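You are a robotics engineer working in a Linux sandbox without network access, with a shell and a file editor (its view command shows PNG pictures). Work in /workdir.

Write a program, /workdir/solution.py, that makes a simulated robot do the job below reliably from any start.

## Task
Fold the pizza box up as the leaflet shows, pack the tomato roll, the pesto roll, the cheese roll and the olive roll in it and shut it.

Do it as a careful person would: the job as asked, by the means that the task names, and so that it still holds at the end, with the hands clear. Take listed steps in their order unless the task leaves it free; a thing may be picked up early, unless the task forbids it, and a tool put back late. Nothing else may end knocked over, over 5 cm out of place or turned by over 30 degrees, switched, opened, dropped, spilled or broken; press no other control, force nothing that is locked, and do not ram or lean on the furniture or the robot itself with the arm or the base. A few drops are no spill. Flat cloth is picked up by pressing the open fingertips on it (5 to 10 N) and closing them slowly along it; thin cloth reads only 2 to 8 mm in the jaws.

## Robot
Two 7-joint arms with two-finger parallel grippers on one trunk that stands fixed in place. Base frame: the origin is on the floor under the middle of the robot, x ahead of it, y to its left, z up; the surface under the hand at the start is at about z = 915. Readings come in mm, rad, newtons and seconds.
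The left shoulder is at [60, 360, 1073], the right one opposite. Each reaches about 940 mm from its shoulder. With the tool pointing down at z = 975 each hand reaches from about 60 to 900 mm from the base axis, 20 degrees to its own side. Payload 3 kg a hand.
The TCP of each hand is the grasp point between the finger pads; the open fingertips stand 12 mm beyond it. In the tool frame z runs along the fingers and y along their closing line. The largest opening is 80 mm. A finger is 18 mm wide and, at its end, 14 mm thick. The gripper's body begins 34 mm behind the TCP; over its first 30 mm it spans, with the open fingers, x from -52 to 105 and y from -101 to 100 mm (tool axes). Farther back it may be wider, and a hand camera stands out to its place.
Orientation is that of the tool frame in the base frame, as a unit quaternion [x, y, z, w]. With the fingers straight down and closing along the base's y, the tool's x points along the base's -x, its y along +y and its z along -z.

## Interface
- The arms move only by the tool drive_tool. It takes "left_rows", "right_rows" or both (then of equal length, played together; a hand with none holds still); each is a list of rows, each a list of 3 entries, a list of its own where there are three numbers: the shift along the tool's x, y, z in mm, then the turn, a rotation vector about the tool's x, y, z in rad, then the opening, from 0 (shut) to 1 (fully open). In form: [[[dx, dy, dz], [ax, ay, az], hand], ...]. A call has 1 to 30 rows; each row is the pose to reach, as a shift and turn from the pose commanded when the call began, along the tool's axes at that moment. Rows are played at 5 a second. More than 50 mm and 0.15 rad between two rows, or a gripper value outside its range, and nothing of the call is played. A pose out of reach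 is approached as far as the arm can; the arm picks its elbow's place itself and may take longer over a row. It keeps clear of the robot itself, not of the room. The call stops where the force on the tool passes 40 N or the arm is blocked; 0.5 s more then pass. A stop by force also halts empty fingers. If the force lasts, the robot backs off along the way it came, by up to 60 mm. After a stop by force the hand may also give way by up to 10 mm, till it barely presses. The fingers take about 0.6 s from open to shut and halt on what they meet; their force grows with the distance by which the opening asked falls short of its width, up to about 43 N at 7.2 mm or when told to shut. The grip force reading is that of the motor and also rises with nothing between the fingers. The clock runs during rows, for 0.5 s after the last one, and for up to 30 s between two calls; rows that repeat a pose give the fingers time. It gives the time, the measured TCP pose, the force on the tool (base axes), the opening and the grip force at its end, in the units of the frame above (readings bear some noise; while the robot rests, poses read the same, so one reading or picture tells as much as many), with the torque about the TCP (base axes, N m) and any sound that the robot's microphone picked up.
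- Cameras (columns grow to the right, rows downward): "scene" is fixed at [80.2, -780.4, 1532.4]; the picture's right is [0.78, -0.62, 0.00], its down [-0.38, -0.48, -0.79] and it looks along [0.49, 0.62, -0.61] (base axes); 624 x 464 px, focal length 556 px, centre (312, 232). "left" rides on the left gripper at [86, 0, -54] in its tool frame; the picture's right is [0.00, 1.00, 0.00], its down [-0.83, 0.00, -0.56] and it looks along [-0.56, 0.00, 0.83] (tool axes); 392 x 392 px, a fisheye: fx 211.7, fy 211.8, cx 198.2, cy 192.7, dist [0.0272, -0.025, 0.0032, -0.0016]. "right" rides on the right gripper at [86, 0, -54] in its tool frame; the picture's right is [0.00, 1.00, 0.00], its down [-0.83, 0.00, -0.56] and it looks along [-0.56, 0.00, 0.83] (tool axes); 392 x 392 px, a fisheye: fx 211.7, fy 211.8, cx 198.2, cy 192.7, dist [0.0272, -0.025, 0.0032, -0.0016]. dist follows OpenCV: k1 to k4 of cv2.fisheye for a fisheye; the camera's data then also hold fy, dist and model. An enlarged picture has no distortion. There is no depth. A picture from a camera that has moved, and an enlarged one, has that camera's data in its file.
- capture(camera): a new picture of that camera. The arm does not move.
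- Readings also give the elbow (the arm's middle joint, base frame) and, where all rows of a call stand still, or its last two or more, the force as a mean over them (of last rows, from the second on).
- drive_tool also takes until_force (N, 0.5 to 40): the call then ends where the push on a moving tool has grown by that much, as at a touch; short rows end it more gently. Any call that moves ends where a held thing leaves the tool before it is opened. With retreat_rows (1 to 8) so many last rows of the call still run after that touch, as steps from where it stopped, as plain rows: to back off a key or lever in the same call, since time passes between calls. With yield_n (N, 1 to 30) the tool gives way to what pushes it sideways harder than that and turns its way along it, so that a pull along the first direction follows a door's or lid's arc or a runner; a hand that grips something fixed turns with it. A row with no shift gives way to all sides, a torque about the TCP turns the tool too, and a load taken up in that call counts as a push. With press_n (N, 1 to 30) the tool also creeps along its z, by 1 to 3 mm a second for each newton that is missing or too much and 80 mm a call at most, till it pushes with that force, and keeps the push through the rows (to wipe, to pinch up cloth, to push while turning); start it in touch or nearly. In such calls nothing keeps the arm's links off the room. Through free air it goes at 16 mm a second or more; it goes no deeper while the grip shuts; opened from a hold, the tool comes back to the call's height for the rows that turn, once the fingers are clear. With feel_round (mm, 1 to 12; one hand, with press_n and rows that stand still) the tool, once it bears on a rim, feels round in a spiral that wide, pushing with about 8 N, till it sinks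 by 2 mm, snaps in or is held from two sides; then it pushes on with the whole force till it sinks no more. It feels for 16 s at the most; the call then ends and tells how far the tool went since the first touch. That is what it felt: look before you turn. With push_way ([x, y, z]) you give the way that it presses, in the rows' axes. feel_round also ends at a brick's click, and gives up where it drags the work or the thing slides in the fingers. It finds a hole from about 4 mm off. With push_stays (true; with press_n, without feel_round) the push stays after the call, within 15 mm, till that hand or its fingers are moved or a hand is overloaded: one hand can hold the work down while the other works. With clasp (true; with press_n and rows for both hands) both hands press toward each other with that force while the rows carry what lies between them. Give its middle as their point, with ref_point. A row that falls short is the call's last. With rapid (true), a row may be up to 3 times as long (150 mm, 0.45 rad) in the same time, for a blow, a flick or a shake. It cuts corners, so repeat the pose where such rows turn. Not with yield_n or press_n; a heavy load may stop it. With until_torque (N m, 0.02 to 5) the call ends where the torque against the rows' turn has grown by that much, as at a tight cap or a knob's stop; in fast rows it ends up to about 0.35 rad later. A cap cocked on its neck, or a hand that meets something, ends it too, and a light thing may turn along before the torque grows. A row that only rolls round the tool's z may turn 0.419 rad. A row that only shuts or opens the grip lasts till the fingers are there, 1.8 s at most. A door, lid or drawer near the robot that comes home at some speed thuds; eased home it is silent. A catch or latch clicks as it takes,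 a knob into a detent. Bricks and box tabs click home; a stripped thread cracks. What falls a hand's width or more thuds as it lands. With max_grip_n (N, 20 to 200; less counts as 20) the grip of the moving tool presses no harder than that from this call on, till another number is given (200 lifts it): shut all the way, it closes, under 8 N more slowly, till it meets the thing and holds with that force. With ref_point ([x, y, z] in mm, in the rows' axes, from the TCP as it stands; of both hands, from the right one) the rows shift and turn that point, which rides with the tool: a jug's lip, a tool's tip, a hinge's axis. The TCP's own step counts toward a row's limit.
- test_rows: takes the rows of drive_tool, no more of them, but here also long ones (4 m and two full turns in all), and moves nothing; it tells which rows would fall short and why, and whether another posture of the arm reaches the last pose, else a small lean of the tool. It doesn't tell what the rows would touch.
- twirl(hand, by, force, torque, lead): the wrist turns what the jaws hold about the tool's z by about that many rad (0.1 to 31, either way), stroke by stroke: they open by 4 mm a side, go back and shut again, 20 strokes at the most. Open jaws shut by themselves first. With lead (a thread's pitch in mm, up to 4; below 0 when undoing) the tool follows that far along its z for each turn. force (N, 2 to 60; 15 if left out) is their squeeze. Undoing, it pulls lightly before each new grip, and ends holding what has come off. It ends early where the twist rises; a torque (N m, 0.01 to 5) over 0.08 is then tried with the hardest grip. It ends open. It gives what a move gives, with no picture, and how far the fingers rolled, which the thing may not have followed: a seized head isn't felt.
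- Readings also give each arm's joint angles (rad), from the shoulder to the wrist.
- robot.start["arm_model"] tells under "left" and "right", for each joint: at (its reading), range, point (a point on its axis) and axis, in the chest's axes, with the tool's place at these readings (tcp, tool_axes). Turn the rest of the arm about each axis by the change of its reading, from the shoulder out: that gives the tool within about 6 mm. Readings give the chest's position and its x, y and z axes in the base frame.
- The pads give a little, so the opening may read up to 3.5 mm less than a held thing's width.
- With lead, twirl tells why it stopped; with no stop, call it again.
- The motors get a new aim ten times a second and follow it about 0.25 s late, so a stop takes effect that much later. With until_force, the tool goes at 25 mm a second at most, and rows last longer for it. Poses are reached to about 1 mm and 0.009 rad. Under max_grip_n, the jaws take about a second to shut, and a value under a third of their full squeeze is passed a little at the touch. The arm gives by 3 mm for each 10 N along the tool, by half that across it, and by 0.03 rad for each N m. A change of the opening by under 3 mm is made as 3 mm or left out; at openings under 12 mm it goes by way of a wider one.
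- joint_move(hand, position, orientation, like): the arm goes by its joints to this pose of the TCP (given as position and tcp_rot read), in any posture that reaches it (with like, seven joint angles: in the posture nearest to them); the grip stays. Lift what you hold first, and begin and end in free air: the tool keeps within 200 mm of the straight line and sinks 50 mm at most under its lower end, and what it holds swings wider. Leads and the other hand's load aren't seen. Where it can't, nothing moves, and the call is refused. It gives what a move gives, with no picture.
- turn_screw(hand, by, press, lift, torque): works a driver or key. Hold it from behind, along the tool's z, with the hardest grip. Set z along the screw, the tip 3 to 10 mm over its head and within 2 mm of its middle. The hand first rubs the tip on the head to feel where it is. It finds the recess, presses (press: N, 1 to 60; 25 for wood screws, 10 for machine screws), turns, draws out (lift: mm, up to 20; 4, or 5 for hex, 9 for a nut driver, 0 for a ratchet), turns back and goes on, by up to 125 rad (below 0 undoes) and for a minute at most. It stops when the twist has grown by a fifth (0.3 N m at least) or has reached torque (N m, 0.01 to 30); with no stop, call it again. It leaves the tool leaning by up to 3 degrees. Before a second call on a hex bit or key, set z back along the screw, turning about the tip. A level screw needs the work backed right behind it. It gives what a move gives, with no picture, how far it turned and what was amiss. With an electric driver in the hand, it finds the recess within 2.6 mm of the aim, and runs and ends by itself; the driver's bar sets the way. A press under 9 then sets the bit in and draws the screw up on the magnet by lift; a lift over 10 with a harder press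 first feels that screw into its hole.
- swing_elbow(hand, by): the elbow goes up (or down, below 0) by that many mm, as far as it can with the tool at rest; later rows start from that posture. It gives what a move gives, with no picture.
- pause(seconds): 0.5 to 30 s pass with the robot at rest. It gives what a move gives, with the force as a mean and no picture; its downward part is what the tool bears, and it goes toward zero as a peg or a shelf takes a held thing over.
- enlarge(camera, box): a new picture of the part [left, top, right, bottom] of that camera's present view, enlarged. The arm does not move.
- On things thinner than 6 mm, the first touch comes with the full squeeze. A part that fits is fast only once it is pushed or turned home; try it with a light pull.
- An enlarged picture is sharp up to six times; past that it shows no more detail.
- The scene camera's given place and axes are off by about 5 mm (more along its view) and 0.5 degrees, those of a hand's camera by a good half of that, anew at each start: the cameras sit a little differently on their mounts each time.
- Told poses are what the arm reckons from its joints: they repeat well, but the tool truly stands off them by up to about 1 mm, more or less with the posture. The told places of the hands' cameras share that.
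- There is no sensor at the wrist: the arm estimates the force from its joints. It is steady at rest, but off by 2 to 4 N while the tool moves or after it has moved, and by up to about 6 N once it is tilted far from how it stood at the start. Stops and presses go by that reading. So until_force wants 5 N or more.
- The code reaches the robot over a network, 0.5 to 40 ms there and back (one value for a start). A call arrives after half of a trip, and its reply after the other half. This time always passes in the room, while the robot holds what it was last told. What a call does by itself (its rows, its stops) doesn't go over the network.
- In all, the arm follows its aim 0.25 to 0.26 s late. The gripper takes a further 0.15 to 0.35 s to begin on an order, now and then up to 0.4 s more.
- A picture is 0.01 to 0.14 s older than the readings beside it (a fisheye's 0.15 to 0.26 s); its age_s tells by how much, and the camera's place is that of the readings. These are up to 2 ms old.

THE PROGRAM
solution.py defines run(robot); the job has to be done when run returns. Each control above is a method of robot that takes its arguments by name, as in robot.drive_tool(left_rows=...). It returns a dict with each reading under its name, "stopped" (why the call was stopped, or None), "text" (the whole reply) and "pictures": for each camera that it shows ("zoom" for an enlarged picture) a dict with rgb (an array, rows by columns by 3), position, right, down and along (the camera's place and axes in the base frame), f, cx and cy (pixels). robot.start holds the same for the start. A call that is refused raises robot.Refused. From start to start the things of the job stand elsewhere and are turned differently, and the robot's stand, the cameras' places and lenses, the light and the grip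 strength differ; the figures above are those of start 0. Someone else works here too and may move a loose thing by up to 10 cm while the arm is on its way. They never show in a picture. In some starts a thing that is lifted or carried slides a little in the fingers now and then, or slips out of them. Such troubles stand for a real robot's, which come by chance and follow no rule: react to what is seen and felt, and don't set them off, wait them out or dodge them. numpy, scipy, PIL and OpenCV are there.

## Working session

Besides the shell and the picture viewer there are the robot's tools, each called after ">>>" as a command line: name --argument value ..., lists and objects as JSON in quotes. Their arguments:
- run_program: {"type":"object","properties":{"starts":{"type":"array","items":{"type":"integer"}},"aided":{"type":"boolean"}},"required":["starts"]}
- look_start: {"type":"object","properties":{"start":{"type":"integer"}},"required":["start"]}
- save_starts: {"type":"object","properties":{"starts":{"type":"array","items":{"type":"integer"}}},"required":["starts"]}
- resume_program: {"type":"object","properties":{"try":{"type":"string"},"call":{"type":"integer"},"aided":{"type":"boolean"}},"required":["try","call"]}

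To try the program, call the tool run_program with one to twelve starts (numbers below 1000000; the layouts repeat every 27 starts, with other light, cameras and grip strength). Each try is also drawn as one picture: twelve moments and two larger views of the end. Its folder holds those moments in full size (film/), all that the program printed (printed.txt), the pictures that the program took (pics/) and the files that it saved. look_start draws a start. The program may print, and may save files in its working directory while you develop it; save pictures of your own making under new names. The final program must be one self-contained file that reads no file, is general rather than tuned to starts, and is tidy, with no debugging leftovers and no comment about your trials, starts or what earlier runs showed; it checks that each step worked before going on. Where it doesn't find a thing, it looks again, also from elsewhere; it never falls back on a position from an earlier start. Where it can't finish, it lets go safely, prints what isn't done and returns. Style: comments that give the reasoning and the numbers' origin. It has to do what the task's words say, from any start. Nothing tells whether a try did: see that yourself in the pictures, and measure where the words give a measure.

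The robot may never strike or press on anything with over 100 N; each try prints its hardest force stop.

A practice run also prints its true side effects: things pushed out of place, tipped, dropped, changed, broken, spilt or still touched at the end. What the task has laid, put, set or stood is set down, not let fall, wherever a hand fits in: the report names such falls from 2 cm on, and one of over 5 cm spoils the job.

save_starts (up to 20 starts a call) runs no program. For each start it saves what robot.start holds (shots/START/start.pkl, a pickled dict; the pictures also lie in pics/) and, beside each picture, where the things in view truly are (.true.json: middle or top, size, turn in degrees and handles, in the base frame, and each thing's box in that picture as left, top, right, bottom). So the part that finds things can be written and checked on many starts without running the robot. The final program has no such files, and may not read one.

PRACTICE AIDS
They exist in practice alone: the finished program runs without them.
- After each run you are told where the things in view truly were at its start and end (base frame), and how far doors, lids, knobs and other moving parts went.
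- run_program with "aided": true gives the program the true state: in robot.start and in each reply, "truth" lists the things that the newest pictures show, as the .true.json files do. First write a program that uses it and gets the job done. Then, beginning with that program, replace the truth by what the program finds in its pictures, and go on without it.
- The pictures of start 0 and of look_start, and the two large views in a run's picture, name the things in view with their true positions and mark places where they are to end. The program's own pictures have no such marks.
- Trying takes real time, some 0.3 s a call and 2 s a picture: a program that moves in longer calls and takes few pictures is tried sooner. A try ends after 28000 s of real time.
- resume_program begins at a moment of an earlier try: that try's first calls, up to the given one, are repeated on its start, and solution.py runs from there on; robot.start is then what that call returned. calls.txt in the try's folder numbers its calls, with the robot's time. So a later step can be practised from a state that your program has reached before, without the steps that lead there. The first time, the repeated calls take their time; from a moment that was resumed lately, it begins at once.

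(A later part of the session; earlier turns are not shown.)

>>> run_program --starts '[152346,767596,740219,123891,426130,160775,975339,751456,104861,219342,395302,109751]'

```text
start 152346: the program ran to its end; ended at 729 s after 394 calls; force stops 0; side effects: none; picture: runs/098_start152346/film.png
truly, at the start (base frame, mm): pizza box middle [674.0, -289.0, 916.0], turned 157.0 degrees; tomato roll middle [664.0, 23.0, 929.0], turned -177.0 degrees; pizza box inside top [673.0, -290.0, 918.0], turned 157.0 degrees; pesto roll middle [748.0, 27.0, 929.0], turned -107.0 degrees; cheese roll middle [660.0, 107.0, 929.0], turned -37.0 degrees; olive roll middle [744.0, 111.0, 929.0], turned 33.0 degrees; pizza box right side middle [572.0, -246.0, 916.0], turned to -0.0 degrees (shut 90.0, open 0.0); pizza box right front ear middle [617.0, -138.0, 916.0], turned to -0.0 degrees (shut 90.0, open 0.0); pizza box right back ear middle [527.0, -352.0, 916.0], turned to 0.0 degrees (shut 90.0, open 0.0); small baking tin middle [704.0, 67.0, 920.0], turned -177.0 degrees; pizza box front wall middle [718.0, -182.0, 916.0], turned to -0.0 degrees (shut 90.0, open 0.0); pizza box back wall middle [629.0, -395.0, 916.0], turned to -0.0 degrees (shut 90.0, open 0.0); pizza box wall top middle [729.0, -157.0, 916.0], turned to -0.0 degrees (shut 90.0, open 0.0); pizza box inner wall middle [739.0, -132.0, 916.0], turned to 0.0 degrees (shut 90.0, open 0.0); pizza box right lid wing middle [492.0, -461.0, 916.0], turned to 0.0 degrees (shut 90.0, open 0.0); toaster browning dial middle [827.0, 60.0, 953.0], turned to 100.0 degrees (shut 0.0, open 250.0)
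truly, at the end (base frame, mm): pizza box inside top [630.0, -171.0, 918.0], turned 180.0 degrees; olive roll middle [598.0, -136.0, 928.0], turned 76.0 degrees; pizza box wall top middle [630.0, -81.0, 965.0], turned to 87.6 degrees (shut 90.0, open 0.0); pizza box front wall middle [630.0, -77.0, 941.0], turned to 89.4 degrees (shut 90.0, open 0.0); pizza box inner wall middle [630.0, -85.0, 941.0], turned to 91.6 degrees (shut 90.0, open 0.0); pizza box lid middle [630.0, -176.0, 963.0], turned to 93.3 degrees (shut 90.0, open 0.0); small baking tin middle [704.0, 67.0, 920.0], turned -177.0 degrees; pizza box right lid wing middle [548.0, -173.0, 945.0], turned to 89.9 degrees (shut 90.0, open 0.0); pizza box right side middle [543.0, -169.0, 941.0], turned to 89.3 degrees (shut 90.0, open 0.0); pizza box back wall middle [629.0, -262.0, 941.0], turned to 87.4 degrees (shut 90.0, open 0.0); pizza box left side middle [717.0, -170.0, 941.0], turned to 89.3 degrees (shut 90.0, open 0.0); toaster browning dial middle [827.0, 60.0, 953.0], turned to 100.0 degrees (shut 0.0, open 250.0); toaster cancel button middle [830.0, 120.0, 953.0], slid to -0.0 (shut 0.0, open 2.0); toaster lever middle [936.0, 90.0, 1041.0], slid to -0.0 (shut 0.0, open 76.0); kitchen scale tare button middle [826.0, 227.0, 934.0], slid to -0.0 (shut 0.0, open 2.0); toaster middle [967.0, 90.0, 1010.0], turned -90.0 degrees
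truly, parts that move: pizza box right side turns from 90 (shut) to 0 (open) degrees: -0 at the start, -0 to 100 on the way, 89.3 at the end; pizza box right front ear turns from 90 (shut) to 0 (open) degrees: -0 at the start, -0 to 118.5 on the way, 89.6 at the end; pizza box right back ear turns from 90 (shut) to 0 (open) degrees: 0 at the start, 0 to 151.8 on the way, 89.5 at the end; pizza box front wall turns from 90 (shut) to 0 (open) degrees: -0 at the start, -0 to 90.7 on the way, 89.4 at the end; pizza box back wall turns from 90 (shut) to 0 (open) degrees: -0 at the start, -6 to 90.5 on the way, 87.4 at the end; pizza box wall top turns from 90 (shut) to 0 (open) degrees: -0 at the start, -0.1 to 98 on the way, 87.6 at the end; pizza box inner wall turns from 90 (shut) to 0 (open) degrees: 0 at the start, -0.2 to 105.2 on the way, 91.6 at the end; pizza box right lid wing turns from 90 (shut) to 0 (open) degrees: 0 at the start, -0.2 to 157.6 on the way, 89.9 at the end
The box is folded, packed and shut.

start 767596: the program ran to its end; ended at 720 s after 395 calls; force stops 0; side effects: none; picture: runs/098_start767596/film.png
truly, at the start (base frame, mm): pizza box middle [720.0, -223.0, 916.0], turned 165.0 degrees; tomato roll middle [749.0, 112.0, 929.0], turned -88.0 degrees; pizza box inside top [719.0, -224.0, 918.0], turned 165.0 degrees; pesto roll middle [746.0, 196.0, 929.0], turned -18.0 degrees; cheese roll middle [666.0, 108.0, 929.0], turned 52.0 degrees; olive roll middle [662.0, 192.0, 929.0], turned 122.0 degrees; small baking tin middle [706.0, 152.0, 920.0], turned -88.0 degrees; pizza box right side middle [613.0, -194.0, 916.0], turned to -0.0 degrees (shut 90.0, open 0.0); pizza box right front ear middle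 [643.0, -81.0, 916.0], turned to -0.0 degrees (shut 90.0, open 0.0); pizza box right back ear middle [584.0, -306.0, 916.0], turned to 0.0 degrees (shut 90.0, open 0.0); pizza box front wall middle [750.0, -111.0, 916.0], turned to -0.0 degrees (shut 90.0, open 0.0); pizza box wall top middle [757.0, -84.0, 916.0], turned to -0.0 degrees (shut 90.0, open 0.0); pizza box back wall middle [690.0, -335.0, 916.0], turned to -0.0 degrees (shut 90.0, open 0.0); pizza box inner wall middle [764.0, -58.0, 916.0], turned to 0.0 degrees (shut 90.0, open 0.0); pizza box right lid wing middle [564.0, -419.0, 916.0], turned to 0.0 degrees (shut 90.0, open 0.0); toaster browning dial middle [877.0, 110.0, 953.0], turned to 100.0 degrees (shut 0.0, open 250.0)
truly, at the end (base frame, mm): pizza box middle [680.0, -95.0, 916.0], turned -180.0 degrees; pizza box inside top [680.0, -96.0, 918.0], turned -180.0 degrees; olive roll middle [649.0, -62.0, 928.0], turned 166.0 degrees; pizza box wall top middle [680.0, -6.0, 965.0], turned to 87.0 degrees (shut 90.0, open 0.0); pizza box front wall middle [680.0, -3.0, 941.0], turned to 89.4 degrees (shut 90.0, open 0.0); pizza box inner wall middle [680.0, -10.0, 941.0], turned to 92.2 degrees (shut 90.0, open 0.0); small baking tin middle [706.0, 152.0, 920.0], turned -88.0 degrees; pizza box lid middle [680.0, -102.0, 963.0], turned to 93.6 degrees (shut 90.0, open 0.0); pizza box right lid wing middle [598.0, -99.0, 944.0], turned to 89.3 degrees (shut 90.0, open 0.0); pizza box right side middle [593.0, -95.0, 941.0], turned to 89.4 degrees (shut 90.0, open 0.0); pizza box back wall middle [680.0, -187.0, 941.0], turned to 87.4 degrees (shut 90.0, open 0.0); pizza box left side middle [767.0, -94.0, 941.0], turned to 89.4 degrees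 (shut 90.0, open 0.0); toaster browning dial middle [877.0, 110.0, 953.0], turned to 100.0 degrees (shut 0.0, open 250.0); toaster lever middle [986.0, 140.0, 1041.0], slid to -0.0 (shut 0.0, open 76.0); kitchen scale tare button middle [876.0, 277.0, 934.0], slid to -0.0 (shut 0.0, open 2.0); toaster middle [1017.0, 140.0, 1010.0], turned -90.0 degrees
truly, parts that move: pizza box right side turns from 90 (shut) to 0 (open) degrees: -0 at the start, -0 to 100.4 on the way, 89.4 at the end; pizza box right front ear turns from 90 (shut) to 0 (open) degrees: -0 at the start, -0 to 126.1 on the way, 89.6 at the end; pizza box right back ear turns from 90 (shut) to 0 (open) degrees: 0 at the start, 0 to 152 on the way, 89.5 at the end; pizza box front wall turns from 90 (shut) to 0 (open) degrees: -0 at the start, -0 to 90.6 on the way, 89.4 at the end; pizza box wall top turns from 90 (shut) to 0 (open) degrees: -0 at the start, -0 to 97.8 on the way, 87 at the end; pizza box back wall turns from 90 (shut) to 0 (open) degrees: -0 at the start, -2.7 to 90.5 on the way, 87.4 at the end; pizza box inner wall turns from 90 (shut) to 0 (open) degrees: 0 at the start, 0 to 109 on the way, 92.2 at the end; pizza box right lid wing turns from 90 (shut) to 0 (open) degrees: 0 at the start, -0.1 to 156.7 on the way, 89.3 at the end
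The box is folded, packed and shut.

start 740219: the program ran to its end; ended at 730 s after 400 calls; force stops 0; side effects: none; picture: runs/098_start740219/film.png
truly, at the start (base frame, mm): pizza box middle [672.0, -149.0, 916.0], turned 152.0 degrees; tomato roll middle [717.0, 236.0, 929.0], turned -87.0 degrees; pizza box inside top [672.0, -150.0, 918.0], turned 152.0 degrees; pesto roll middle [712.0, 320.0, 929.0], turned -17.0 degrees; cheese roll middle [633.0, 232.0, 929.0], turned 53.0 degrees; olive roll middle [628.0, 316.0, 929.0], turned 123.0 degrees; pizza box back wall middle [618.0, -251.0, 916.0], turned to -0.0 degrees (shut 90.0, open 0.0); pizza box right side middle [575.0, -97.0, 916.0], turned to 0.0 degrees (shut 90.0, open 0.0); pizza box right back ear middle [521.0, -199.0, 916.0], turned to 0.0 degrees (shut 90.0, open 0.0); small baking tin middle [672.0, 276.0, 920.0], turned -87.0 degrees; pizza box left side middle [770.0, -200.0, 916.0], turned to -0.0 degrees (shut 90.0, open 0.0); pizza box left back ear middle [716.0, -302.0, 916.0], turned to 0.0 degrees (shut 90.0, open 0.0); pizza box front wall middle [726.0, -46.0, 916.0], turned to -0.0 degrees (shut 90.0, open 0.0); pizza box lid middle [567.0, -349.0, 916.0], turned to 0.0 degrees (shut 90.0, open 0.0); pizza box right front ear middle [629.0, 7.0, 916.0], turned to -0.0 degrees (shut 90.0, open 0.0); pizza box wall top middle [739.0, -22.0, 916.0], turned to -0.0 degrees (shut 90.0, open 0.0)
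truly, at the end (base frame, mm): pizza box middle [618.0, -63.0, 916.0], turned 180.0 degrees; pizza box inside top [618.0, -65.0, 918.0], turned 180.0 degrees; olive roll middle [588.0, -29.0, 928.0], turned 167.0 degrees; pizza box wall top middle [618.0, 25.0, 965.0], turned to 86.8 degrees (shut 90.0, open 0.0); pizza box front wall middle [618.0, 29.0, 941.0], turned to 89.4 degrees (shut 90.0, open 0.0); pizza box inner wall middle [618.0, 21.0, 941.0], turned to 92.3 degrees (shut 90.0, open 0.0); pizza box lid middle [618.0, -70.0, 963.0], turned to 93.7 degrees (shut 90.0, open 0.0); pizza box right lid wing middle [535.0, -67.0, 944.0], turned to 89.7 degrees (shut 90.0, open 0.0); pizza box right side middle [531.0, -63.0, 941.0], turned to 89.4 degrees (shut 90.0, open 0.0); pizza box back wall middle [617.0, -156.0, 941.0], turned to 87.4 degrees (shut 90.0, open 0.0); pizza box left side middle [704.0, -64.0, 941.0], turned to 89.4 degrees (shut 90.0, open 0.0); small baking tin middle [672.0, 276.0, 920.0], turned -87.0 degrees; toaster browning dial middle [827.0, 210.0, 953.0], turned to 100.0 degrees (shut 0.0, open 250.0); toaster lever middle [936.0, 240.0, 1041.0], slid to -0.0 (shut 0.0, open 76.0); kitchen scale tare button middle [826.0, 377.0, 934.0], slid to -0.0 (shut 0.0, open 2.0); toaster middle [967.0, 240.0, 1010.0], turned -90.0 degrees
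truly, parts that move: pizza box back wall turns from 90 (shut) to 0 (open) degrees: -0 at the start, -6.2 to 90.5 on the way, 87.4 at the end; pizza box right side turns from 90 (shut) to 0 (open) degrees: 0 at the start, 0 to 100.1 on the way, 89.4 at the end; pizza box right back ear turns from 90 (shut) to 0 (open) degrees: 0 at the start, 0 to 153.8 on the way, 89.6 at the end; pizza box left side turns from 90 (shut) to 0 (open) degrees: -0 at the start, -0 to 135.1 on the way, 89.4 at the end; pizza box left back ear turns from 90 (shut) to 0 (open) degrees: 0 at the start, -1.1 to 150 on the way, 89.5 at the end; pizza box front wall turns from 90 (shut) to 0 (open) degrees: -0 at the start, -0 to 90.6 on the way, 89.4 at the end; pizza box lid turns from 90 (shut) to 0 (open) degrees: 0 at the start, -3.5 to 93.7 on the way, 93.7 at the end; pizza box right front ear turns from 90 (shut) to 0 (open) degrees: -0 at the start, -0 to 125.3 on the way, 89.6 at the end
pack the olive roll: the roll is no longer where it was
The box is folded, packed and shut.

start 123891: the program ran to its end; ended at 716 s after 394 calls; force stops 0; side effects: none; picture: runs/098_start123891/film.png
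truly, at the start (base frame, mm): pizza box middle [666.0, -5.0, 916.0], turned -174.0 degrees; tomato roll middle [723.0, 376.0, 929.0], turned -2.0 degrees; pizza box inside top [666.0, -7.0, 918.0], turned -174.0 degrees; pesto roll middle [639.0, 380.0, 929.0], turned 68.0 degrees; cheese roll middle [719.0, 292.0, 929.0], turned 138.0 degrees; olive roll middle [635.0, 296.0, 929.0], turned -152.0 degrees; pizza box right back ear middle [567.0, -131.0, 916.0], turned to 0.0 degrees (shut 90.0, open 0.0); pizza box right side middle [556.0, -16.0, 916.0], turned to 0.0 degrees (shut 90.0, open 0.0); pizza box back wall middle [677.0, -121.0, 916.0], turned to -0.0 degrees (shut 90.0, open 0.0); pizza box right lid wing middle [588.0, -244.0, 916.0], turned to 0.0 degrees (shut 90.0, open 0.0); pizza box right front ear middle [544.0, 101.0, 916.0], turned to -0.0 degrees (shut 90.0, open 0.0); pizza box lid middle [688.0, -231.0, 916.0], turned to 0.0 degrees (shut 90.0, open 0.0); pizza box front wall middle [654.0, 110.0, 916.0], turned to -0.0 degrees (shut 90.0, open 0.0); pizza box left back ear middle [787.0, -109.0, 916.0], turned to 0.0 degrees (shut 90.0, open 0.0); pizza box left side middle [776.0, 5.0, 916.0], turned to 0.0 degrees (shut 90.0, open 0.0); pizza box wall top middle [652.0, 137.0, 916.0], turned to -0.0 degrees (shut 90.0, open 0.0)
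truly, at the end (base frame, mm): pizza box middle [636.0, -32.0, 916.0], turned -179.0 degrees; pizza box inside top [636.0, -34.0, 918.0], turned -179.0 degrees; olive roll middle [605.0, 2.0, 928.0], turned -108.0 degrees; pizza box wall top middle [635.0, 56.0, 965.0], turned to 88.4 degrees (shut 90.0, open 0.0); pizza box front wall middle [635.0, 59.0, 941.0], turned to 89.4 degrees (shut 90.0, open 0.0); pizza box inner wall middle [635.0, 52.0, 941.0], turned to 90.8 degrees (shut 90.0, open 0.0); pizza box lid middle [636.0, -39.0, 963.0], turned to 93.4 degrees (shut 90.0, open 0.0); pizza box right lid wing middle [554.0, -38.0, 945.0], turned to 88.5 degrees (shut 90.0, open 0.0); pizza box right side middle [549.0, -33.0, 941.0], turned to 89.3 degrees (shut 90.0, open 0.0); pizza box back wall middle [637.0, -125.0, 941.0], turned to 87.4 degrees (shut 90.0, open 0.0); pizza box left side middle [723.0, -31.0, 941.0], turned to 89.3 degrees (shut 90.0, open 0.0); toaster browning dial middle [827.0, 210.0, 953.0], turned to 100.0 degrees (shut 0.0, open 250.0); small baking tin middle [679.0, 336.0, 920.0], turned -2.0 degrees; toaster cancel button middle [830.0, 270.0, 953.0], slid to -0.0 (shut 0.0, open 2.0); toaster lever middle [936.0, 240.0, 1041.0], slid to -0.0 (shut 0.0, open 76.0); kitchen scale tare button middle [826.0, 377.0, 934.0], slid to -0.0 (shut 0.0, open 2.0)
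truly, parts that move: pizza box right back ear turns from 90 (shut) to 0 (open) degrees: 0 at the start, 0 to 150.8 on the way, 89.5 at the end; pizza box right side turns from 90 (shut) to 0 (open) degrees: 0 at the start, -0.7 to 101 on the way, 89.3 at the end; pizza box back wall turns from 90 (shut) to 0 (open) degrees: -0 at the start, -2.7 to 90.5 on the way, 87.4 at the end; pizza box right lid wing turns from 90 (shut) to 0 (open) degrees: 0 at the start, 0 to 154.6 on the way, 88.5 at the end; pizza box right front ear turns from 90 (shut) to 0 (open) degrees: -0 at the start, -0 to 120.6 on the way, 89.6 at the end; pizza box lid turns from 90 (shut) to 0 (open) degrees: 0 at the start, -3.4 to 93.4 on the way, 93.4 at the end; pizza box front wall turns from 90 (shut) to 0 (open) degrees: -0 at the start, -0.1 to 90.6 on the way, 89.4 at the end; pizza box left back ear turns from 90 (shut) to 0 (open) degrees: 0 at the start, -2.7 to 149.7 on the way, 89.5 at the end
The box is folded, packed and shut.

start 426130: the program ran to its end; ended at 732 s after 391 calls; force stops 0; side effects: none; picture: runs/098_start426130/film.png
truly, at the start (base frame, mm): pizza box middle [767.0, -223.0, 916.0], turned 155.0 degrees; tomato roll middle [630.0, 137.0, 929.0], turned -164.0 degrees; pizza box inside top [766.0, -225.0, 918.0], turned 155.0 degrees; pesto roll middle [711.0, 159.0, 929.0], turned -94.0 degrees; cheese roll middle [607.0, 218.0, 929.0], turned -24.0 degrees; olive roll middle [688.0, 240.0, 929.0], turned 46.0 degrees; small baking tin middle [659.0, 189.0, 920.0], turned -164.0 degrees; pizza box right back ear middle [618.0, -282.0, 916.0], turned to 0.0 degrees (shut 90.0, open 0.0); pizza box right lid wing middle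 [579.0, -390.0, 916.0], turned to 0.0 degrees (shut 90.0, open 0.0); kitchen scale tare button middle [826.0, 277.0, 934.0], slid to -0.0 (shut 0.0, open 2.0); toaster browning dial middle [827.0, 110.0, 953.0], turned to 100.0 degrees (shut 0.0, open 250.0); pizza box right side middle [666.0, -177.0, 916.0], turned to 0.0 degrees (shut 90.0, open 0.0); toaster lever middle [936.0, 140.0, 1041.0], slid to -0.0 (shut 0.0, open 76.0); pizza box back wall middle [718.0, -328.0, 916.0], turned to -0.0 degrees (shut 90.0, open 0.0); pizza box lid middle [672.0, -429.0, 916.0], turned to 0.0 degrees (shut 90.0, open 0.0); pizza box right front ear middle [715.0, -70.0, 916.0], turned to -0.0 degrees (shut 90.0, open 0.0)
truly, at the end (base frame, mm): pizza box middle [641.0, -124.0, 916.0], turned -180.0 degrees; pizza box inside top [641.0, -126.0, 918.0], turned -180.0 degrees; olive roll middle [675.0, -158.0, 928.0], turned 90.0 degrees; pizza box wall top middle [640.0, -36.0, 965.0], turned to 86.6 degrees (shut 90.0, open 0.0); pizza box front wall middle [640.0, -32.0, 941.0], turned to 89.4 degrees (shut 90.0, open 0.0); pizza box inner wall middle [640.0, -40.0, 941.0], turned to 92.6 degrees (shut 90.0, open 0.0); pizza box lid middle [641.0, -131.0, 963.0], turned to 93.4 degrees (shut 90.0, open 0.0); pizza box right lid wing middle [558.0, -129.0, 944.0], turned to 88.9 degrees (shut 90.0, open 0.0); pizza box right side middle [554.0, -124.0, 941.0], turned to 89.3 degrees (shut 90.0, open 0.0); pizza box back wall middle [641.0, -217.0, 941.0], turned to 87.4 degrees (shut 90.0, open 0.0); small baking tin middle [659.0, 189.0, 920.0], turned -164.0 degrees; pizza box left lid wing middle [722.0, -128.0, 944.0], turned to 90.4 degrees (shut 90.0, open 0.0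); pizza box left side middle [727.0, -124.0, 941.0], turned to 89.3 degrees (shut 90.0, open 0.0); toaster browning dial middle [827.0, 110.0, 953.0], turned to 100.0 degrees (shut 0.0, open 250.0); toaster cancel button middle [830.0, 170.0, 953.0], slid to -0.0 (shut 0.0, open 2.0); toaster lever middle [936.0, 140.0, 1041.0], slid to -0.0 (shut 0.0, open 76.0)
truly, parts that move: pizza box right back ear turns from 90 (shut) to 0 (open) degrees: 0 at the start, 0 to 149.3 on the way, 89.5 at the end; pizza box right lid wing turns from 90 (shut) to 0 (open) degrees: 0 at the start, -0.2 to 155.9 on the way, 88.9 at the end; kitchen scale tare button slides from 0 (shut) to 2 (open) mm: -0 at the start, -0 to -0 on the way, -0 at the end; toaster browning dial turns from 0 (shut) to 250 (open) degrees: 100 at the start, 100 to 100 on the way, 100 at the end; pizza box right side turns from 90 (shut) to 0 (open) degrees: 0 at the start, -0.2 to 101.2 on the way, 89.3 at the end; toaster lever slides from 0 (shut) to 76 (open) mm: -0 at the start, -0 to -0 on the way, -0 at the end; pizza box back wall turns from 90 (shut) to 0 (open) degrees: -0 at the start, -4.9 to 90.5 on the way, 87.4 at the end; pizza box lid turns from 90 (shut) to 0 (open) degrees: 0 at the start, -3.4 to 93.4 on the way, 93.4 at the end
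The box is folded, packed and shut.

start 160775: the program ran to its end; ended at 718 s after 380 calls; force stops 0; side effects: none; picture: runs/098_start160775/film.png
truly, at the start (base frame, mm): pizza box middle [723.0, -224.0, 916.0], turned 175.0 degrees; tomato roll middle [565.0, 267.0, 929.0], turned 85.0 degrees; pizza box inside top [723.0, -225.0, 918.0], turned 175.0 degrees; pesto roll middle [557.0, 183.0, 929.0], turned 155.0 degrees; cheese roll middle [649.0, 259.0, 929.0], turned -135.0 degrees; olive roll middle [641.0, 175.0, 929.0], turned -65.0 degrees; small baking tin middle [603.0, 221.0, 920.0], turned 85.0 degrees; pizza box right front ear middle [623.0, -98.0, 916.0], turned to -0.0 degrees (shut 90.0, open 0.0); pizza box right side middle [613.0, -215.0, 916.0], turned to 0.0 degrees (shut 90.0, open 0.0); pizza box front wall middle [733.0, -108.0, 916.0], turned to -0.0 degrees (shut 90.0, open 0.0); pizza box wall top middle [735.0, -81.0, 916.0], turned to -0.0 degrees (shut 90.0, open 0.0); pizza box inner wall middle [737.0, -54.0, 916.0], turned to 0.0 degrees (shut 90.0, open 0.0); pizza box right back ear middle [604.0, -330.0, 916.0], turned to 0.0 degrees (shut 90.0, open 0.0); kitchen scale tare button middle [776.0, 277.0, 934.0], slid to -0.0 (shut 0.0, open 2.0); pizza box left front ear middle [843.0, -116.0, 916.0], turned to -0.0 degrees (shut 90.0, open 0.0); pizza box back wall middle [714.0, -339.0, 916.0], turned to -0.0 degrees (shut 90.0, open 0.0)
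truly, at the end (base frame, mm): pizza box middle [578.0, -164.0, 916.0], turned -180.0 degrees; olive roll middle [612.0, -202.0, 928.0], turned -19.0 degrees; pizza box wall top middle [577.0, -75.0, 965.0], turned to 87.1 degrees (shut 90.0, open 0.0); pizza box front wall middle [577.0, -72.0, 941.0], turned to 89.4 degrees (shut 90.0, open 0.0); pizza box inner wall middle [577.0, -79.0, 941.0], turned to 92.0 degrees (shut 90.0, open 0.0); pizza box lid middle [578.0, -171.0, 964.0], turned to 93.2 degrees (shut 90.0, open 0.0); pizza box right lid wing middle [496.0, -168.0, 945.0], turned to 91.2 degrees (shut 90.0, open 0.0); pizza box right side middle [491.0, -164.0, 941.0], turned to 89.3 degrees (shut 90.0, open 0.0); pizza box back wall middle [578.0, -257.0, 941.0], turned to 87.4 degrees (shut 90.0, open 0.0); pizza box left side middle [665.0, -163.0, 941.0], turned to 89.3 degrees (shut 90.0, open 0.0); toaster browning dial middle [777.0, 110.0, 953.0], turned to 100.0 degrees (shut 0.0, open 250.0); small baking tin middle [603.0, 221.0, 920.0], turned 85.0 degrees; toaster lever middle [886.0, 140.0, 1041.0], slid to -0.0 (shut 0.0, open 76.0); toaster middle [917.0, 140.0, 1010.0], turned -90.0 degrees; kitchen scale tare button middle [776.0, 277.0, 934.0], slid to -0.0 (shut 0.0, open 2.0)
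truly, parts that move: pizza box right front ear turns from 90 (shut) to 0 (open) degrees: -0 at the start, -0 to 128 on the way, 89.6 at the end; pizza box right side turns from 90 (shut) to 0 (open) degrees: 0 at the start, -0.3 to 100.8 on the way, 89.3 at the end; pizza box front wall turns from 90 (shut) to 0 (open) degrees: -0 at the start, -0.1 to 90.6 on the way, 89.4 at the end; pizza box wall top turns from 90 (shut) to 0 (open) degrees: -0 at the start, -0.1 to 97.8 on the way, 87.1 at the end; pizza box inner wall turns from 90 (shut) to 0 (open) degrees: 0 at the start, -0.2 to 108.5 on the way, 92 at the end; pizza box right back ear turns from 90 (shut) to 0 (open) degrees: 0 at the start, 0 to 150.2 on the way, 89.5 at the end; kitchen scale tare button slides from 0 (shut) to 2 (open) mm: -0 at the start, -0 to -0 on the way, -0 at the end; pizza box left front ear turns from 90 (shut) to 0 (open) degrees: -0 at the start, -0.9 to 132.5 on the way, 89.6 at the end
The box is folded, packed and shut.

start 975339: the program ran to its end; ended at 743 s after 398 calls; force stops 0; side effects: none; picture: runs/098_start975339/film.png
truly, at the start (base frame, mm): pizza box middle [713.0, -111.0, 916.0], turned -166.0 degrees; tomato roll middle [664.0, 201.0, 929.0], turned -86.0 degrees; pizza box inside top [713.0, -113.0, 918.0], turned -166.0 degrees; pesto roll middle [659.0, 285.0, 929.0], turned -16.0 degrees; cheese roll middle [581.0, 196.0, 929.0], turned 54.0 degrees; olive roll middle [575.0, 280.0, 929.0], turned 124.0 degrees; pizza box right side middle [605.0, -138.0, 916.0], turned to 0.0 degrees (shut 90.0, open 0.0); pizza box right back ear middle [633.0, -249.0, 916.0], turned to 0.0 degrees (shut 90.0, open 0.0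); pizza box right front ear middle [577.0, -23.0, 916.0], turned to -0.0 degrees (shut 90.0, open 0.0); pizza box back wall middle [740.0, -224.0, 916.0], turned to -0.0 degrees (shut 90.0, open 0.0); pizza box front wall middle [685.0, 1.0, 916.0], turned to -0.0 degrees (shut 90.0, open 0.0); pizza box wall top middle [679.0, 28.0, 916.0], turned to -0.0 degrees (shut 90.0, open 0.0); small baking tin middle [620.0, 241.0, 920.0], turned -86.0 degrees; pizza box right lid wing middle [670.0, -358.0, 916.0], turned to 0.0 degrees (shut 90.0, open 0.0); pizza box inner wall middle [672.0, 54.0, 916.0], turned to 0.0 degrees (shut 90.0, open 0.0); pizza box left side middle [820.0, -85.0, 916.0], turned to 0.0 degrees (shut 90.0, open 0.0)
truly, at the end (base frame, mm): pizza box middle [577.0, -57.0, 916.0], turned -180.0 degrees; pizza box inside top [577.0, -59.0, 918.0], turned -180.0 degrees; olive roll middle [545.0, -25.0, 928.0], turned 169.0 degrees; pizza box lid middle [577.0, -64.0, 963.0], turned to 93.3 degrees (shut 90.0, open 0.0); pizza box right lid wing middle [495.0, -62.0, 945.0], turned to 90.0 degrees (shut 90.0, open 0.0); pizza box right side middle [490.0, -58.0, 941.0], turned to 89.3 degrees (shut 90.0, open 0.0); pizza box back wall middle [577.0, -150.0, 941.0], turned to 87.4 degrees (shut 90.0, open 0.0); pizza box wall top middle [576.0, 31.0, 965.0], turned to 88.0 degrees (shut 90.0, open 0.0); pizza box inner wall middle [576.0, 28.0, 941.0], turned to 91.1 degrees (shut 90.0, open 0.0); pizza box left side middle [663.0, -57.0, 941.0], turned to 89.3 degrees (shut 90.0, open 0.0); pizza box front wall middle [576.0, 35.0, 941.0], turned to 89.4 degrees (shut 90.0, open 0.0); small baking tin middle [620.0, 241.0, 920.0], turned -86.0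 degrees; kitchen scale tare button middle [776.0, 377.0, 934.0], slid to -0.0 (shut 0.0, open 2.0); dishwasher heat dry button middle [498.0, -217.0, 803.0], slid to -0.0 (shut 0.0, open 2.0); dishwasher normal button middle [498.0, -281.0, 803.0], slid to -0.0 (shut 0.0, open 2.0); toaster browning dial middle [777.0, 210.0, 953.0], turned to 100.0 degrees (shut 0.0, open 250.0)
truly, parts that move: pizza box right side turns from 90 (shut) to 0 (open) degrees: 0 at the start, -0.3 to 100.5 on the way, 89.3 at the end; pizza box right back ear turns from 90 (shut) to 0 (open) degrees: 0 at the start, 0 to 152.3 on the way, 89.5 at the end; pizza box right front ear turns from 90 (shut) to 0 (open) degrees: -0 at the start, -0 to 123.4 on the way, 89.6 at the end; pizza box back wall turns from 90 (shut) to 0 (open) degrees: -0 at the start, -2.7 to 90.5 on the way, 87.4 at the end; pizza box front wall turns from 90 (shut) to 0 (open) degrees: -0 at the start, -0 to 90.6 on the way, 89.4 at the end; pizza box wall top turns from 90 (shut) to 0 (open) degrees: -0 at the start, -0.2 to 98 on the way, 88 at the end; pizza box right lid wing turns from 90 (shut) to 0 (open) degrees: 0 at the start, 0 to 158.2 on the way, 90 at the end; pizza box inner wall turns from 90 (shut) to 0 (open) degrees: 0 at the start, -0.3 to 106.6 on the way, 91.1 at the end
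The box is folded, packed and shut.

start 751456: the program ran to its end; ended at 748 s after 408 calls; force stops 0; side effects: none; picture: runs/098_start751456/film.png
truly, at the start (base frame, mm): pizza box middle [682.0, -88.0, 916.0], turned -178.0 degrees; tomato roll middle [673.0, 308.0, 929.0], turned -2.0 degrees; pizza box inside top [682.0, -90.0, 918.0], turned -178.0 degrees; pesto roll middle [589.0, 311.0, 929.0], turned 68.0 degrees; cheese roll middle [671.0, 224.0, 929.0], turned 138.0 degrees; olive roll middle [587.0, 227.0, 929.0], turned -152.0 degrees; small baking tin middle [630.0, 268.0, 920.0], turned -2.0 degrees; kitchen scale tare button middle [776.0, 377.0, 934.0], slid to -0.0 (shut 0.0, open 2.0); toaster browning dial middle [777.0, 210.0, 953.0], turned to 100.0 degrees (shut 0.0, open 250.0); pizza box right side middle [571.0, -92.0, 916.0], turned to 0.0 degrees (shut 90.0, open 0.0); pizza box right back ear middle [576.0, -207.0, 916.0], turned to 0.0 degrees (shut 90.0, open 0.0); pizza box back wall middle [686.0, -204.0, 916.0], turned to -0.0 degrees (shut 90.0, open 0.0); toaster lever middle [886.0, 240.0, 1041.0], slid to -0.0 (shut 0.0, open 76.0); pizza box right front ear middle [567.0, 25.0, 916.0], turned to -0.0 degrees (shut 90.0, open 0.0); pizza box right lid wing middle [590.0, -321.0, 916.0], turned to 0.0 degrees (shut 90.0, open 0.0); pizza box front wall middle [678.0, 28.0, 916.0], turned to -0.0 degrees (shut 90.0, open 0.0)
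truly, at the end (base frame, mm): pizza box middle [577.0, -59.0, 916.0], turned 179.0 degrees; pizza box inside top [577.0, -61.0, 918.0], turned 179.0 degrees; olive roll middle [544.0, -28.0, 928.0], turned -108.0 degrees; pizza box lid middle [577.0, -66.0, 963.0], turned to 93.5 degrees (shut 90.0, open 0.0); pizza box right lid wing middle [496.0, -62.0, 944.0], turned to 91.7 degrees (shut 90.0, open 0.0); pizza box right side middle [491.0, -58.0, 941.0], turned to 89.3 degrees (shut 90.0, open 0.0); pizza box back wall middle [576.0, -152.0, 941.0], turned to 87.4 degrees (shut 90.0, open 0.0); pizza box wall top middle [579.0, 29.0, 965.0], turned to 88.2 degrees (shut 90.0, open 0.0); pizza box inner wall middle [579.0, 25.0, 941.0], turned to 90.9 degrees (shut 90.0, open 0.0); pizza box left side middle [664.0, -61.0, 941.0], turned to 89.4 degrees (shut 90.0, open 0.0); pizza box front wall middle [579.0, 33.0, 941.0], turned to 89.4 degrees (shut 90.0, open 0.0); small baking tin middle [630.0, 268.0, 920.0], turned -2.0 degrees; kitchen scale tare button middle [776.0, 377.0, 934.0], slid to -0.0 (shut 0.0, open 2.0); toaster cancel button middle [780.0, 270.0, 953.0], slid to -0.0 (shut 0.0, open 2.0); toaster browning dial middle [777.0, 210.0, 953.0], turned to 100.0 degrees (shut 0.0, open 250.0); dishwasher normal button middle [498.0, -281.0, 803.0], slid to -0.0 (shut 0.0, open 2.0)
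truly, parts that move: kitchen scale tare button slides from 0 (shut) to 2 (open) mm: -0 at the start, -0 to -0 on the way, -0 at the end; toaster browning dial turns from 0 (shut) to 250 (open) degrees: 100 at the start, 100 to 100 on the way, 100 at the end; pizza box right side turns from 90 (shut) to 0 (open) degrees: 0 at the start, -0.1 to 100.2 on the way, 89.3 at the end; pizza box right back ear turns from 90 (shut) to 0 (open) degrees: 0 at the start, 0 to 152.7 on the way, 89.5 at the end; pizza box back wall turns from 90 (shut) to 0 (open) degrees: -0 at the start, -2.7 to 90.5 on the way, 87.4 at the end; toaster lever slides from 0 (shut) to 76 (open) mm: -0 at the start, -0 to -0 on the way, -0 at the end; pizza box right front ear turns from 90 (shut) to 0 (open) degrees: -0 at the start, -0 to 126.9 on the way, 89.6 at the end; pizza box right lid wing turns from 90 (shut) to 0 (open) degrees: 0 at the start, 0 to 160.2 on the way, 91.7 at the end
The box is folded, packed and shut.

start 104861: the program ran to its end; ended at 717 s after 386 calls; force stops 0; side effects: none; picture: runs/098_start104861/film.png
truly, at the start (base frame, mm): pizza box middle [752.0, -278.0, 916.0], turned 180.0 degrees; tomato roll middle [758.0, 86.0, 929.0], turned -89.0 degrees; pizza box inside top [752.0, -280.0, 918.0], turned 180.0 degrees; pesto roll middle [756.0, 170.0, 929.0], turned -19.0 degrees; cheese roll middle [674.0, 84.0, 929.0], turned 51.0 degrees; olive roll middle [672.0, 168.0, 929.0], turned 121.0 degrees; pizza box right side middle [641.0, -278.0, 916.0], turned to 0.0 degrees (shut 90.0, open 0.0); pizza box right front ear middle [642.0, -160.0, 916.0], turned to -0.0 degrees (shut 90.0, open 0.0); pizza box right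 back ear middle [641.0, -393.0, 916.0], turned to 0.0 degrees (shut 90.0, open 0.0); small baking tin middle [715.0, 127.0, 920.0], turned -89.0 degrees; pizza box front wall middle [752.0, -162.0, 916.0], turned to -0.0 degrees (shut 90.0, open 0.0); pizza box wall top middle [752.0, -135.0, 916.0], turned to -0.0 degrees (shut 90.0, open 0.0); pizza box inner wall middle [752.0, -108.0, 916.0], turned to 0.0 degrees (shut 90.0, open 0.0); pizza box back wall middle [751.0, -394.0, 916.0], turned to -0.0 degrees (shut 90.0, open 0.0); pizza box right lid wing middle [650.0, -507.0, 916.0], turned to 0.0 degrees (shut 90.0, open 0.0); toaster browning dial middle [877.0, 60.0, 953.0], turned to 100.0 degrees (shut 0.0, open 250.0)
truly, at the end (base frame, mm): pizza box middle [689.0, -103.0, 916.0], turned 179.0 degrees; pizza box inside top [689.0, -105.0, 918.0], turned 179.0 degrees; olive roll middle [659.0, -70.0, 928.0], turned 165.0 degrees; pizza box wall top middle [691.0, -14.0, 965.0], turned to 88.0 degrees (shut 90.0, open 0.0); pizza box front wall middle [691.0, -11.0, 941.0], turned to 89.4 degrees (shut 90.0, open 0.0); pizza box inner wall middle [691.0, -18.0, 941.0], turned to 91.1 degrees (shut 90.0, open 0.0); small baking tin middle [715.0, 127.0, 920.0], turned -89.0 degrees; pizza box lid middle [689.0, -110.0, 964.0], turned to 93.2 degrees (shut 90.0, open 0.0); pizza box right lid wing middle [608.0, -105.0, 945.0], turned to 91.6 degrees (shut 90.0, open 0.0); pizza box right side middle [602.0, -101.0, 941.0], turned to 89.3 degrees (shut 90.0, open 0.0); pizza box back wall middle [687.0, -196.0, 941.0], turned to 87.4 degrees (shut 90.0, open 0.0); pizza box left side middle [776.0, -105.0, 941.0], turned to 89.3 degrees (shut 90.0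, open 0.0); toaster browning dial middle [877.0, 60.0, 953.0], turned to 100.0 degrees (shut 0.0, open 250.0); kitchen scale tare button middle [876.0, 227.0, 934.0], slid to -0.0 (shut 0.0, open 2.0); toaster lever middle [986.0, 90.0, 1041.0], slid to -0.0 (shut 0.0, open 76.0); toaster middle [1017.0, 90.0, 1010.0], turned -90.0 degrees
truly, parts that move: pizza box right side turns from 90 (shut) to 0 (open) degrees: 0 at the start, -0.1 to 100.6 on the way, 89.3 at the end; pizza box right front ear turns from 90 (shut) to 0 (open) degrees: -0 at the start, -0 to 119.4 on the way, 89.6 at the end; pizza box right back ear turns from 90 (shut) to 0 (open) degrees: 0 at the start, 0 to 152.9 on the way, 89.5 at the end; pizza box front wall turns from 90 (shut) to 0 (open) degrees: -0 at the start, -0 to 90.7 on the way, 89.4 at the end; pizza box wall top turns from 90 (shut) to 0 (open) degrees: -0 at the start, -0.1 to 98.2 on the way, 88 at the end; pizza box inner wall turns from 90 (shut) to 0 (open) degrees: 0 at the start, -0.2 to 104.8 on the way, 91.1 at the end; pizza box back wall turns from 90 (shut) to 0 (open) degrees: -0 at the start, -5 to 90.5 on the way, 87.4 at the end; pizza box right lid wing turns from 90 (shut) to 0 (open) degrees: 0 at the start, 0 to 160.2 on the way, 91.6 at the end
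The box is folded, packed and shut.

start 219342: the program ran to its end; ended at 710 s after 382 calls; force stops 0; side effects: none; picture: runs/098_start219342/film.png
truly, at the start (base frame, mm): pizza box middle [703.0, -195.0, 916.0], turned 174.0 degrees; tomato roll middle [698.0, 83.0, 929.0], turned -94.0 degrees; pizza box inside top [703.0, -196.0, 918.0], turned 174.0 degrees; pesto roll middle [704.0, 166.0, 929.0], turned -24.0 degrees; cheese roll middle [615.0, 88.0, 929.0], turned 46.0 degrees; olive roll middle [620.0, 172.0, 929.0], turned 116.0 degrees; pizza box right back ear middle [581.0, -297.0, 916.0], turned to 0.0 degrees (shut 90.0, open 0.0); pizza box right lid wing middle [578.0, -412.0, 916.0], turned to 0.0 degrees (shut 90.0, open 0.0); pizza box back wall middle [690.0, -310.0, 916.0], turned to -0.0 degrees (shut 90.0, open 0.0); small baking tin middle [659.0, 127.0, 920.0], turned -94.0 degrees; pizza box lid middle [678.0, -419.0, 916.0], turned to 0.0 degrees (shut 90.0, open 0.0); pizza box right side middle [593.0, -182.0, 916.0], turned to 0.0 degrees (shut 90.0, open 0.0); kitchen scale tare button middle [826.0, 277.0, 934.0], slid to -0.0 (shut 0.0, open 2.0); pizza box left back ear middle [800.0, -321.0, 916.0], turned to 0.0 degrees (shut 90.0, open 0.0); pizza box left lid wing middle [778.0, -434.0, 916.0], turned to 0.0 degrees (shut 90.0, open 0.0); pizza box lid flap middle [667.0, -525.0, 916.0], turned to 0.0 degrees (shut 90.0, open 0.0)
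truly, at the end (base frame, mm): pizza box middle [637.0, -125.0, 916.0], turned 180.0 degrees; pizza box inside top [637.0, -126.0, 918.0], turned 180.0 degrees; olive roll middle [608.0, -91.0, 928.0], turned 161.0 degrees; pizza box wall top middle [637.0, -36.0, 965.0], turned to 87.7 degrees (shut 90.0, open 0.0); pizza box front wall middle [637.0, -33.0, 941.0], turned to 89.4 degrees (shut 90.0, open 0.0); pizza box inner wall middle [637.0, -40.0, 941.0], turned to 91.5 degrees (shut 90.0, open 0.0); small baking tin middle [659.0, 127.0, 920.0], turned -94.0 degrees; pizza box lid middle [637.0, -132.0, 963.0], turned to 93.2 degrees (shut 90.0, open 0.0); pizza box right lid wing middle [555.0, -129.0, 945.0], turned to 90.0 degrees (shut 90.0, open 0.0); pizza box right side middle [550.0, -125.0, 941.0], turned to 89.3 degrees (shut 90.0, open 0.0); pizza box back wall middle [637.0, -217.0, 941.0], turned to 87.4 degrees (shut 90.0, open 0.0); pizza box left side middle [724.0, -125.0, 941.0], turned to 89.3 degrees (shut 90.0, open 0.0); toaster browning dial middle [827.0, 110.0, 953.0], turned to 100.0 degrees (shut 0.0, open 250.0); toaster lever middle [936.0, 140.0, 1041.0], slid to -0.0 (shut 0.0, open 76.0); kitchen scale tare button middle [826.0, 277.0, 934.0], slid to -0.0 (shut 0.0, open 2.0); toaster middle [967.0, 140.0, 1010.0], turned -90.0 degrees
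truly, parts that move: pizza box right back ear turns from 90 (shut) to 0 (open) degrees: 0 at the start, 0 to 151.2 on the way, 89.5 at the end; pizza box right lid wing turns from 90 (shut) to 0 (open) degrees: 0 at the start, -0.7 to 157.5 on the way, 90 at the end; pizza box back wall turns from 90 (shut) to 0 (open) degrees: -0 at the start, -2.7 to 90.5 on the way, 87.4 at the end; pizza box lid turns from 90 (shut) to 0 (open) degrees: 0 at the start, -3.5 to 93.2 on the way, 93.2 at the end; pizza box right side turns from 90 (shut) to 0 (open) degrees: 0 at the start, 0 to 101.1 on the way, 89.3 at the end; kitchen scale tare button slides from 0 (shut) to 2 (open) mm: -0 at the start, -0 to -0 on the way, -0 at the end; pizza box left back ear turns from 90 (shut) to 0 (open) degrees: 0 at the start, -3.1 to 151.3 on the way, 89.5 at the end; pizza box left lid wing turns from 90 (shut) to 0 (open) degrees: 0 at the start, 0 to 159.1 on the way, 90.9 at the end
The box is folded, packed and shut.

start 395302: the program ran to its end; ended at 745 s after 407 calls; force stops 0; side effects: none; picture: runs/098_start395302/film.png
truly, at the start (base frame, mm): pizza box middle [672.0, -189.0, 916.0], turned -166.0 degrees; tomato roll middle [721.0, 137.0, 929.0], turned -88.0 degrees; pizza box inside top [672.0, -191.0, 918.0], turned -166.0 degrees; pesto roll middle [719.0, 221.0, 929.0], turned -18.0 degrees; cheese roll middle [637.0, 135.0, 929.0], turned 52.0 degrees; olive roll middle [635.0, 219.0, 929.0], turned 122.0 degrees; pizza box right side middle [565.0, -216.0, 916.0], turned to 0.0 degrees (shut 90.0, open 0.0); pizza box right back ear middle [593.0, -328.0, 916.0], turned to 0.0 degrees (shut 90.0, open 0.0); pizza box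 back wall middle [700.0, -301.0, 916.0], turned to -0.0 degrees (shut 90.0, open 0.0); small baking tin middle [678.0, 178.0, 920.0], turned -88.0 degrees; pizza box right front ear middle [536.0, -102.0, 916.0], turned to -0.0 degrees (shut 90.0, open 0.0); pizza box right lid wing middle [631.0, -436.0, 916.0], turned to 0.0 degrees (shut 90.0, open 0.0); pizza box front wall middle [644.0, -77.0, 916.0], turned to -0.0 degrees (shut 90.0, open 0.0); pizza box lid middle [727.0, -409.0, 916.0], turned to 0.0 degrees (shut 90.0, open 0.0); pizza box inner wall middle [630.0, -24.0, 916.0], turned to 0.0 degrees (shut 90.0, open 0.0); pizza box wall top middle [637.0, -50.0, 916.0], turned to -0.0 degrees (shut 90.0, open 0.0)
truly, at the end (base frame, mm): pizza box middle [627.0, -111.0, 916.0], turned 179.0 degrees; pizza box inside top [627.0, -113.0, 918.0], turned 179.0 degrees; olive roll middle [658.0, -150.0, 928.0], turned 166.0 degrees; pizza box wall top middle [629.0, -23.0, 965.0], turned to 87.3 degrees (shut 90.0, open 0.0); pizza box front wall middle [629.0, -20.0, 941.0], turned to 89.4 degrees (shut 90.0, open 0.0); pizza box inner wall middle [629.0, -27.0, 941.0], turned to 91.8 degrees (shut 90.0, open 0.0); pizza box lid middle [627.0, -119.0, 964.0], turned to 93.2 degrees (shut 90.0, open 0.0); small baking tin middle [678.0, 178.0, 920.0], turned -88.0 degrees; pizza box right lid wing middle [545.0, -114.0, 945.0], turned to 90.1 degrees (shut 90.0, open 0.0); pizza box right side middle [540.0, -110.0, 941.0], turned to 89.3 degrees (shut 90.0, open 0.0); pizza box back wall middle [626.0, -204.0, 941.0], turned to 87.4 degrees (shut 90.0, open 0.0); pizza box left side middle [714.0, -113.0, 941.0], turned to 89.3 degrees (shut 90.0, open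 0.0); toaster browning dial middle [827.0, 160.0, 953.0], turned to 100.0 degrees (shut 0.0, open 250.0); toaster lever middle [936.0, 190.0, 1041.0], slid to -0.0 (shut 0.0, open 76.0); toaster middle [967.0, 190.0, 1010.0], turned -90.0 degrees; kitchen scale tare button middle [826.0, 327.0, 934.0], slid to -0.0 (shut 0.0, open 2.0)
truly, parts that move: pizza box right side turns from 90 (shut) to 0 (open) degrees: 0 at the start, -0.1 to 100.3 on the way, 89.3 at the end; pizza box right back ear turns from 90 (shut) to 0 (open) degrees: 0 at the start, 0 to 153.2 on the way, 89.5 at the end; pizza box back wall turns from 90 (shut) to 0 (open) degrees: -0 at the start, -5 to 90.5 on the way, 87.4 at the end; pizza box right front ear turns from 90 (shut) to 0 (open) degrees: -0 at the start, -0 to 121.5 on the way, 89.6 at the end; pizza box right lid wing turns from 90 (shut) to 0 (open) degrees: 0 at the start, 0 to 158.4 on the way, 90.1 at the end; pizza box front wall turns from 90 (shut) to 0 (open) degrees: -0 at the start, -0 to 90.7 on the way, 89.4 at the end; pizza box lid turns from 90 (shut) to 0 (open) degrees: 0 at the start, -3.5 to 93.2 on the way, 93.2 at the end; pizza box inner wall turns from 90 (shut) to 0 (open) degrees: 0 at the start, -0.2 to 107.6 on the way, 91.8 at the end
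pack the pesto roll: the roll is no longer where it was
The box is folded, packed and shut.

start 109751: the program ran to its end; ended at 701 s after 376 calls; force stops 0; side effects: none; picture: runs/098_start109751/film.png
truly, at the start (base frame, mm): pizza box middle [648.0, -166.0, 916.0], turned -170.0 degrees; tomato roll middle [608.0, 216.0, 929.0], turned 79.0 degrees; pizza box inside top [649.0, -167.0, 918.0], turned -170.0 degrees; pesto roll middle [591.0, 133.0, 929.0], turned 149.0 degrees; cheese roll middle [690.0, 199.0, 929.0], turned -141.0 degrees; olive roll middle [674.0, 117.0, 929.0], turned -71.0 degrees; pizza box right side middle [540.0, -185.0, 916.0], turned to 0.0 degrees (shut 90.0, open 0.0); pizza box front wall middle [628.0, -52.0, 916.0], turned to -0.0 degrees (shut 90.0, open 0.0); pizza box left side middle [757.0, -146.0, 916.0], turned to 0.0 degrees (shut 90.0, open 0.0); pizza box back wall middle [669.0, -280.0, 916.0], turned to -0.0 degrees (shut 90.0, open 0.0); pizza box wall top middle [623.0, -25.0, 916.0], turned to -0.0 degrees (shut 90.0, open 0.0); pizza box right front ear middle [519.0, -70.0, 916.0], turned to -0.0 degrees (shut 90.0, open 0.0); pizza box left front ear middle [737.0, -31.0, 916.0], turned to -0.0 degrees (shut 90.0, open 0.0); pizza box right back ear middle [560.0, -299.0, 916.0], turned to 0.0 degrees (shut 90.0, open 0.0); pizza box inner wall middle [619.0, 2.0, 916.0], turned to 0.0 degrees (shut 90.0, open 0.0); pizza box left back ear middle [778.0, -260.0, 916.0], turned to 0.0 degrees (shut 90.0, open 0.0)
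truly, at the end (base frame, mm): pizza box middle [576.0, -112.0, 916.0], turned -180.0 degrees; pizza box inside top [576.0, -114.0, 918.0], turned -180.0 degrees; olive roll middle [543.0, -78.0, 928.0], turned -26.0 degrees; pizza box wall top middle [576.0, -24.0, 965.0], turned to 87.3 degrees (shut 90.0, open 0.0); pizza box front wall middle [576.0, -20.0, 941.0], turned to 89.4 degrees (shut 90.0, open 0.0); pizza box inner wall middle [576.0, -28.0, 941.0], turned to 91.9 degrees (shut 90.0, open 0.0); pizza box lid middle [576.0, -119.0, 963.0], turned to 93.4 degrees (shut 90.0, open 0.0); small baking tin middle [641.0, 166.0, 920.0], turned 79.0 degrees; pizza box right lid wing middle [495.0, -117.0, 944.0], turned to 91.0 degrees (shut 90.0, open 0.0); pizza box right side middle [490.0, -112.0, 941.0], turned to 89.3 degrees (shut 90.0, open 0.0); pizza box back wall middle [576.0, -205.0, 941.0], turned to 87.4 degrees (shut 90.0, open 0.0); pizza box left side middle [663.0, -112.0, 941.0], turned to 89.4 degrees (shut 90.0, open 0.0); toaster browning dial middle [777.0, 160.0, 953.0], turned to 100.0 degrees (shut 0.0, open 250.0); toaster lever middle [886.0, 190.0, 1041.0], slid to -0.0 (shut 0.0, open 76.0); kitchen scale tare button middle [776.0, 327.0, 934.0], slid to -0.0 (shut 0.0, open 2.0); toaster middle [917.0, 190.0, 1010.0], turned -90.0 degrees
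truly, parts that move: pizza box right side turns from 90 (shut) to 0 (open) degrees: 0 at the start, -0.3 to 100.7 on the way, 89.3 at the end; pizza box front wall turns from 90 (shut) to 0 (open) degrees: -0 at the start, -0.1 to 90.6 on the way, 89.4 at the end; pizza box left side turns from 90 (shut) to 0 (open) degrees: 0 at the start, 0 to 136.4 on the way, 89.4 at the end; pizza box back wall turns from 90 (shut) to 0 (open) degrees: -0 at the start, -5.5 to 90.5 on the way, 87.4 at the end; pizza box wall top turns from 90 (shut) to 0 (open) degrees: -0 at the start, -0.1 to 98.1 on the way, 87.3 at the end; pizza box right front ear turns from 90 (shut) to 0 (open) degrees: -0 at the start, -0 to 120.2 on the way, 89.6 at the end; pizza box left front ear turns from 90 (shut) to 0 (open) degrees: -0 at the start, -2.5 to 128.1 on the way, 89.6 at the end; pizza box right back ear turns from 90 (shut) to 0 (open) degrees: 0 at the start, 0 to 153.7 on the way, 89.5 at the end
The box is folded, packed and shut.
```

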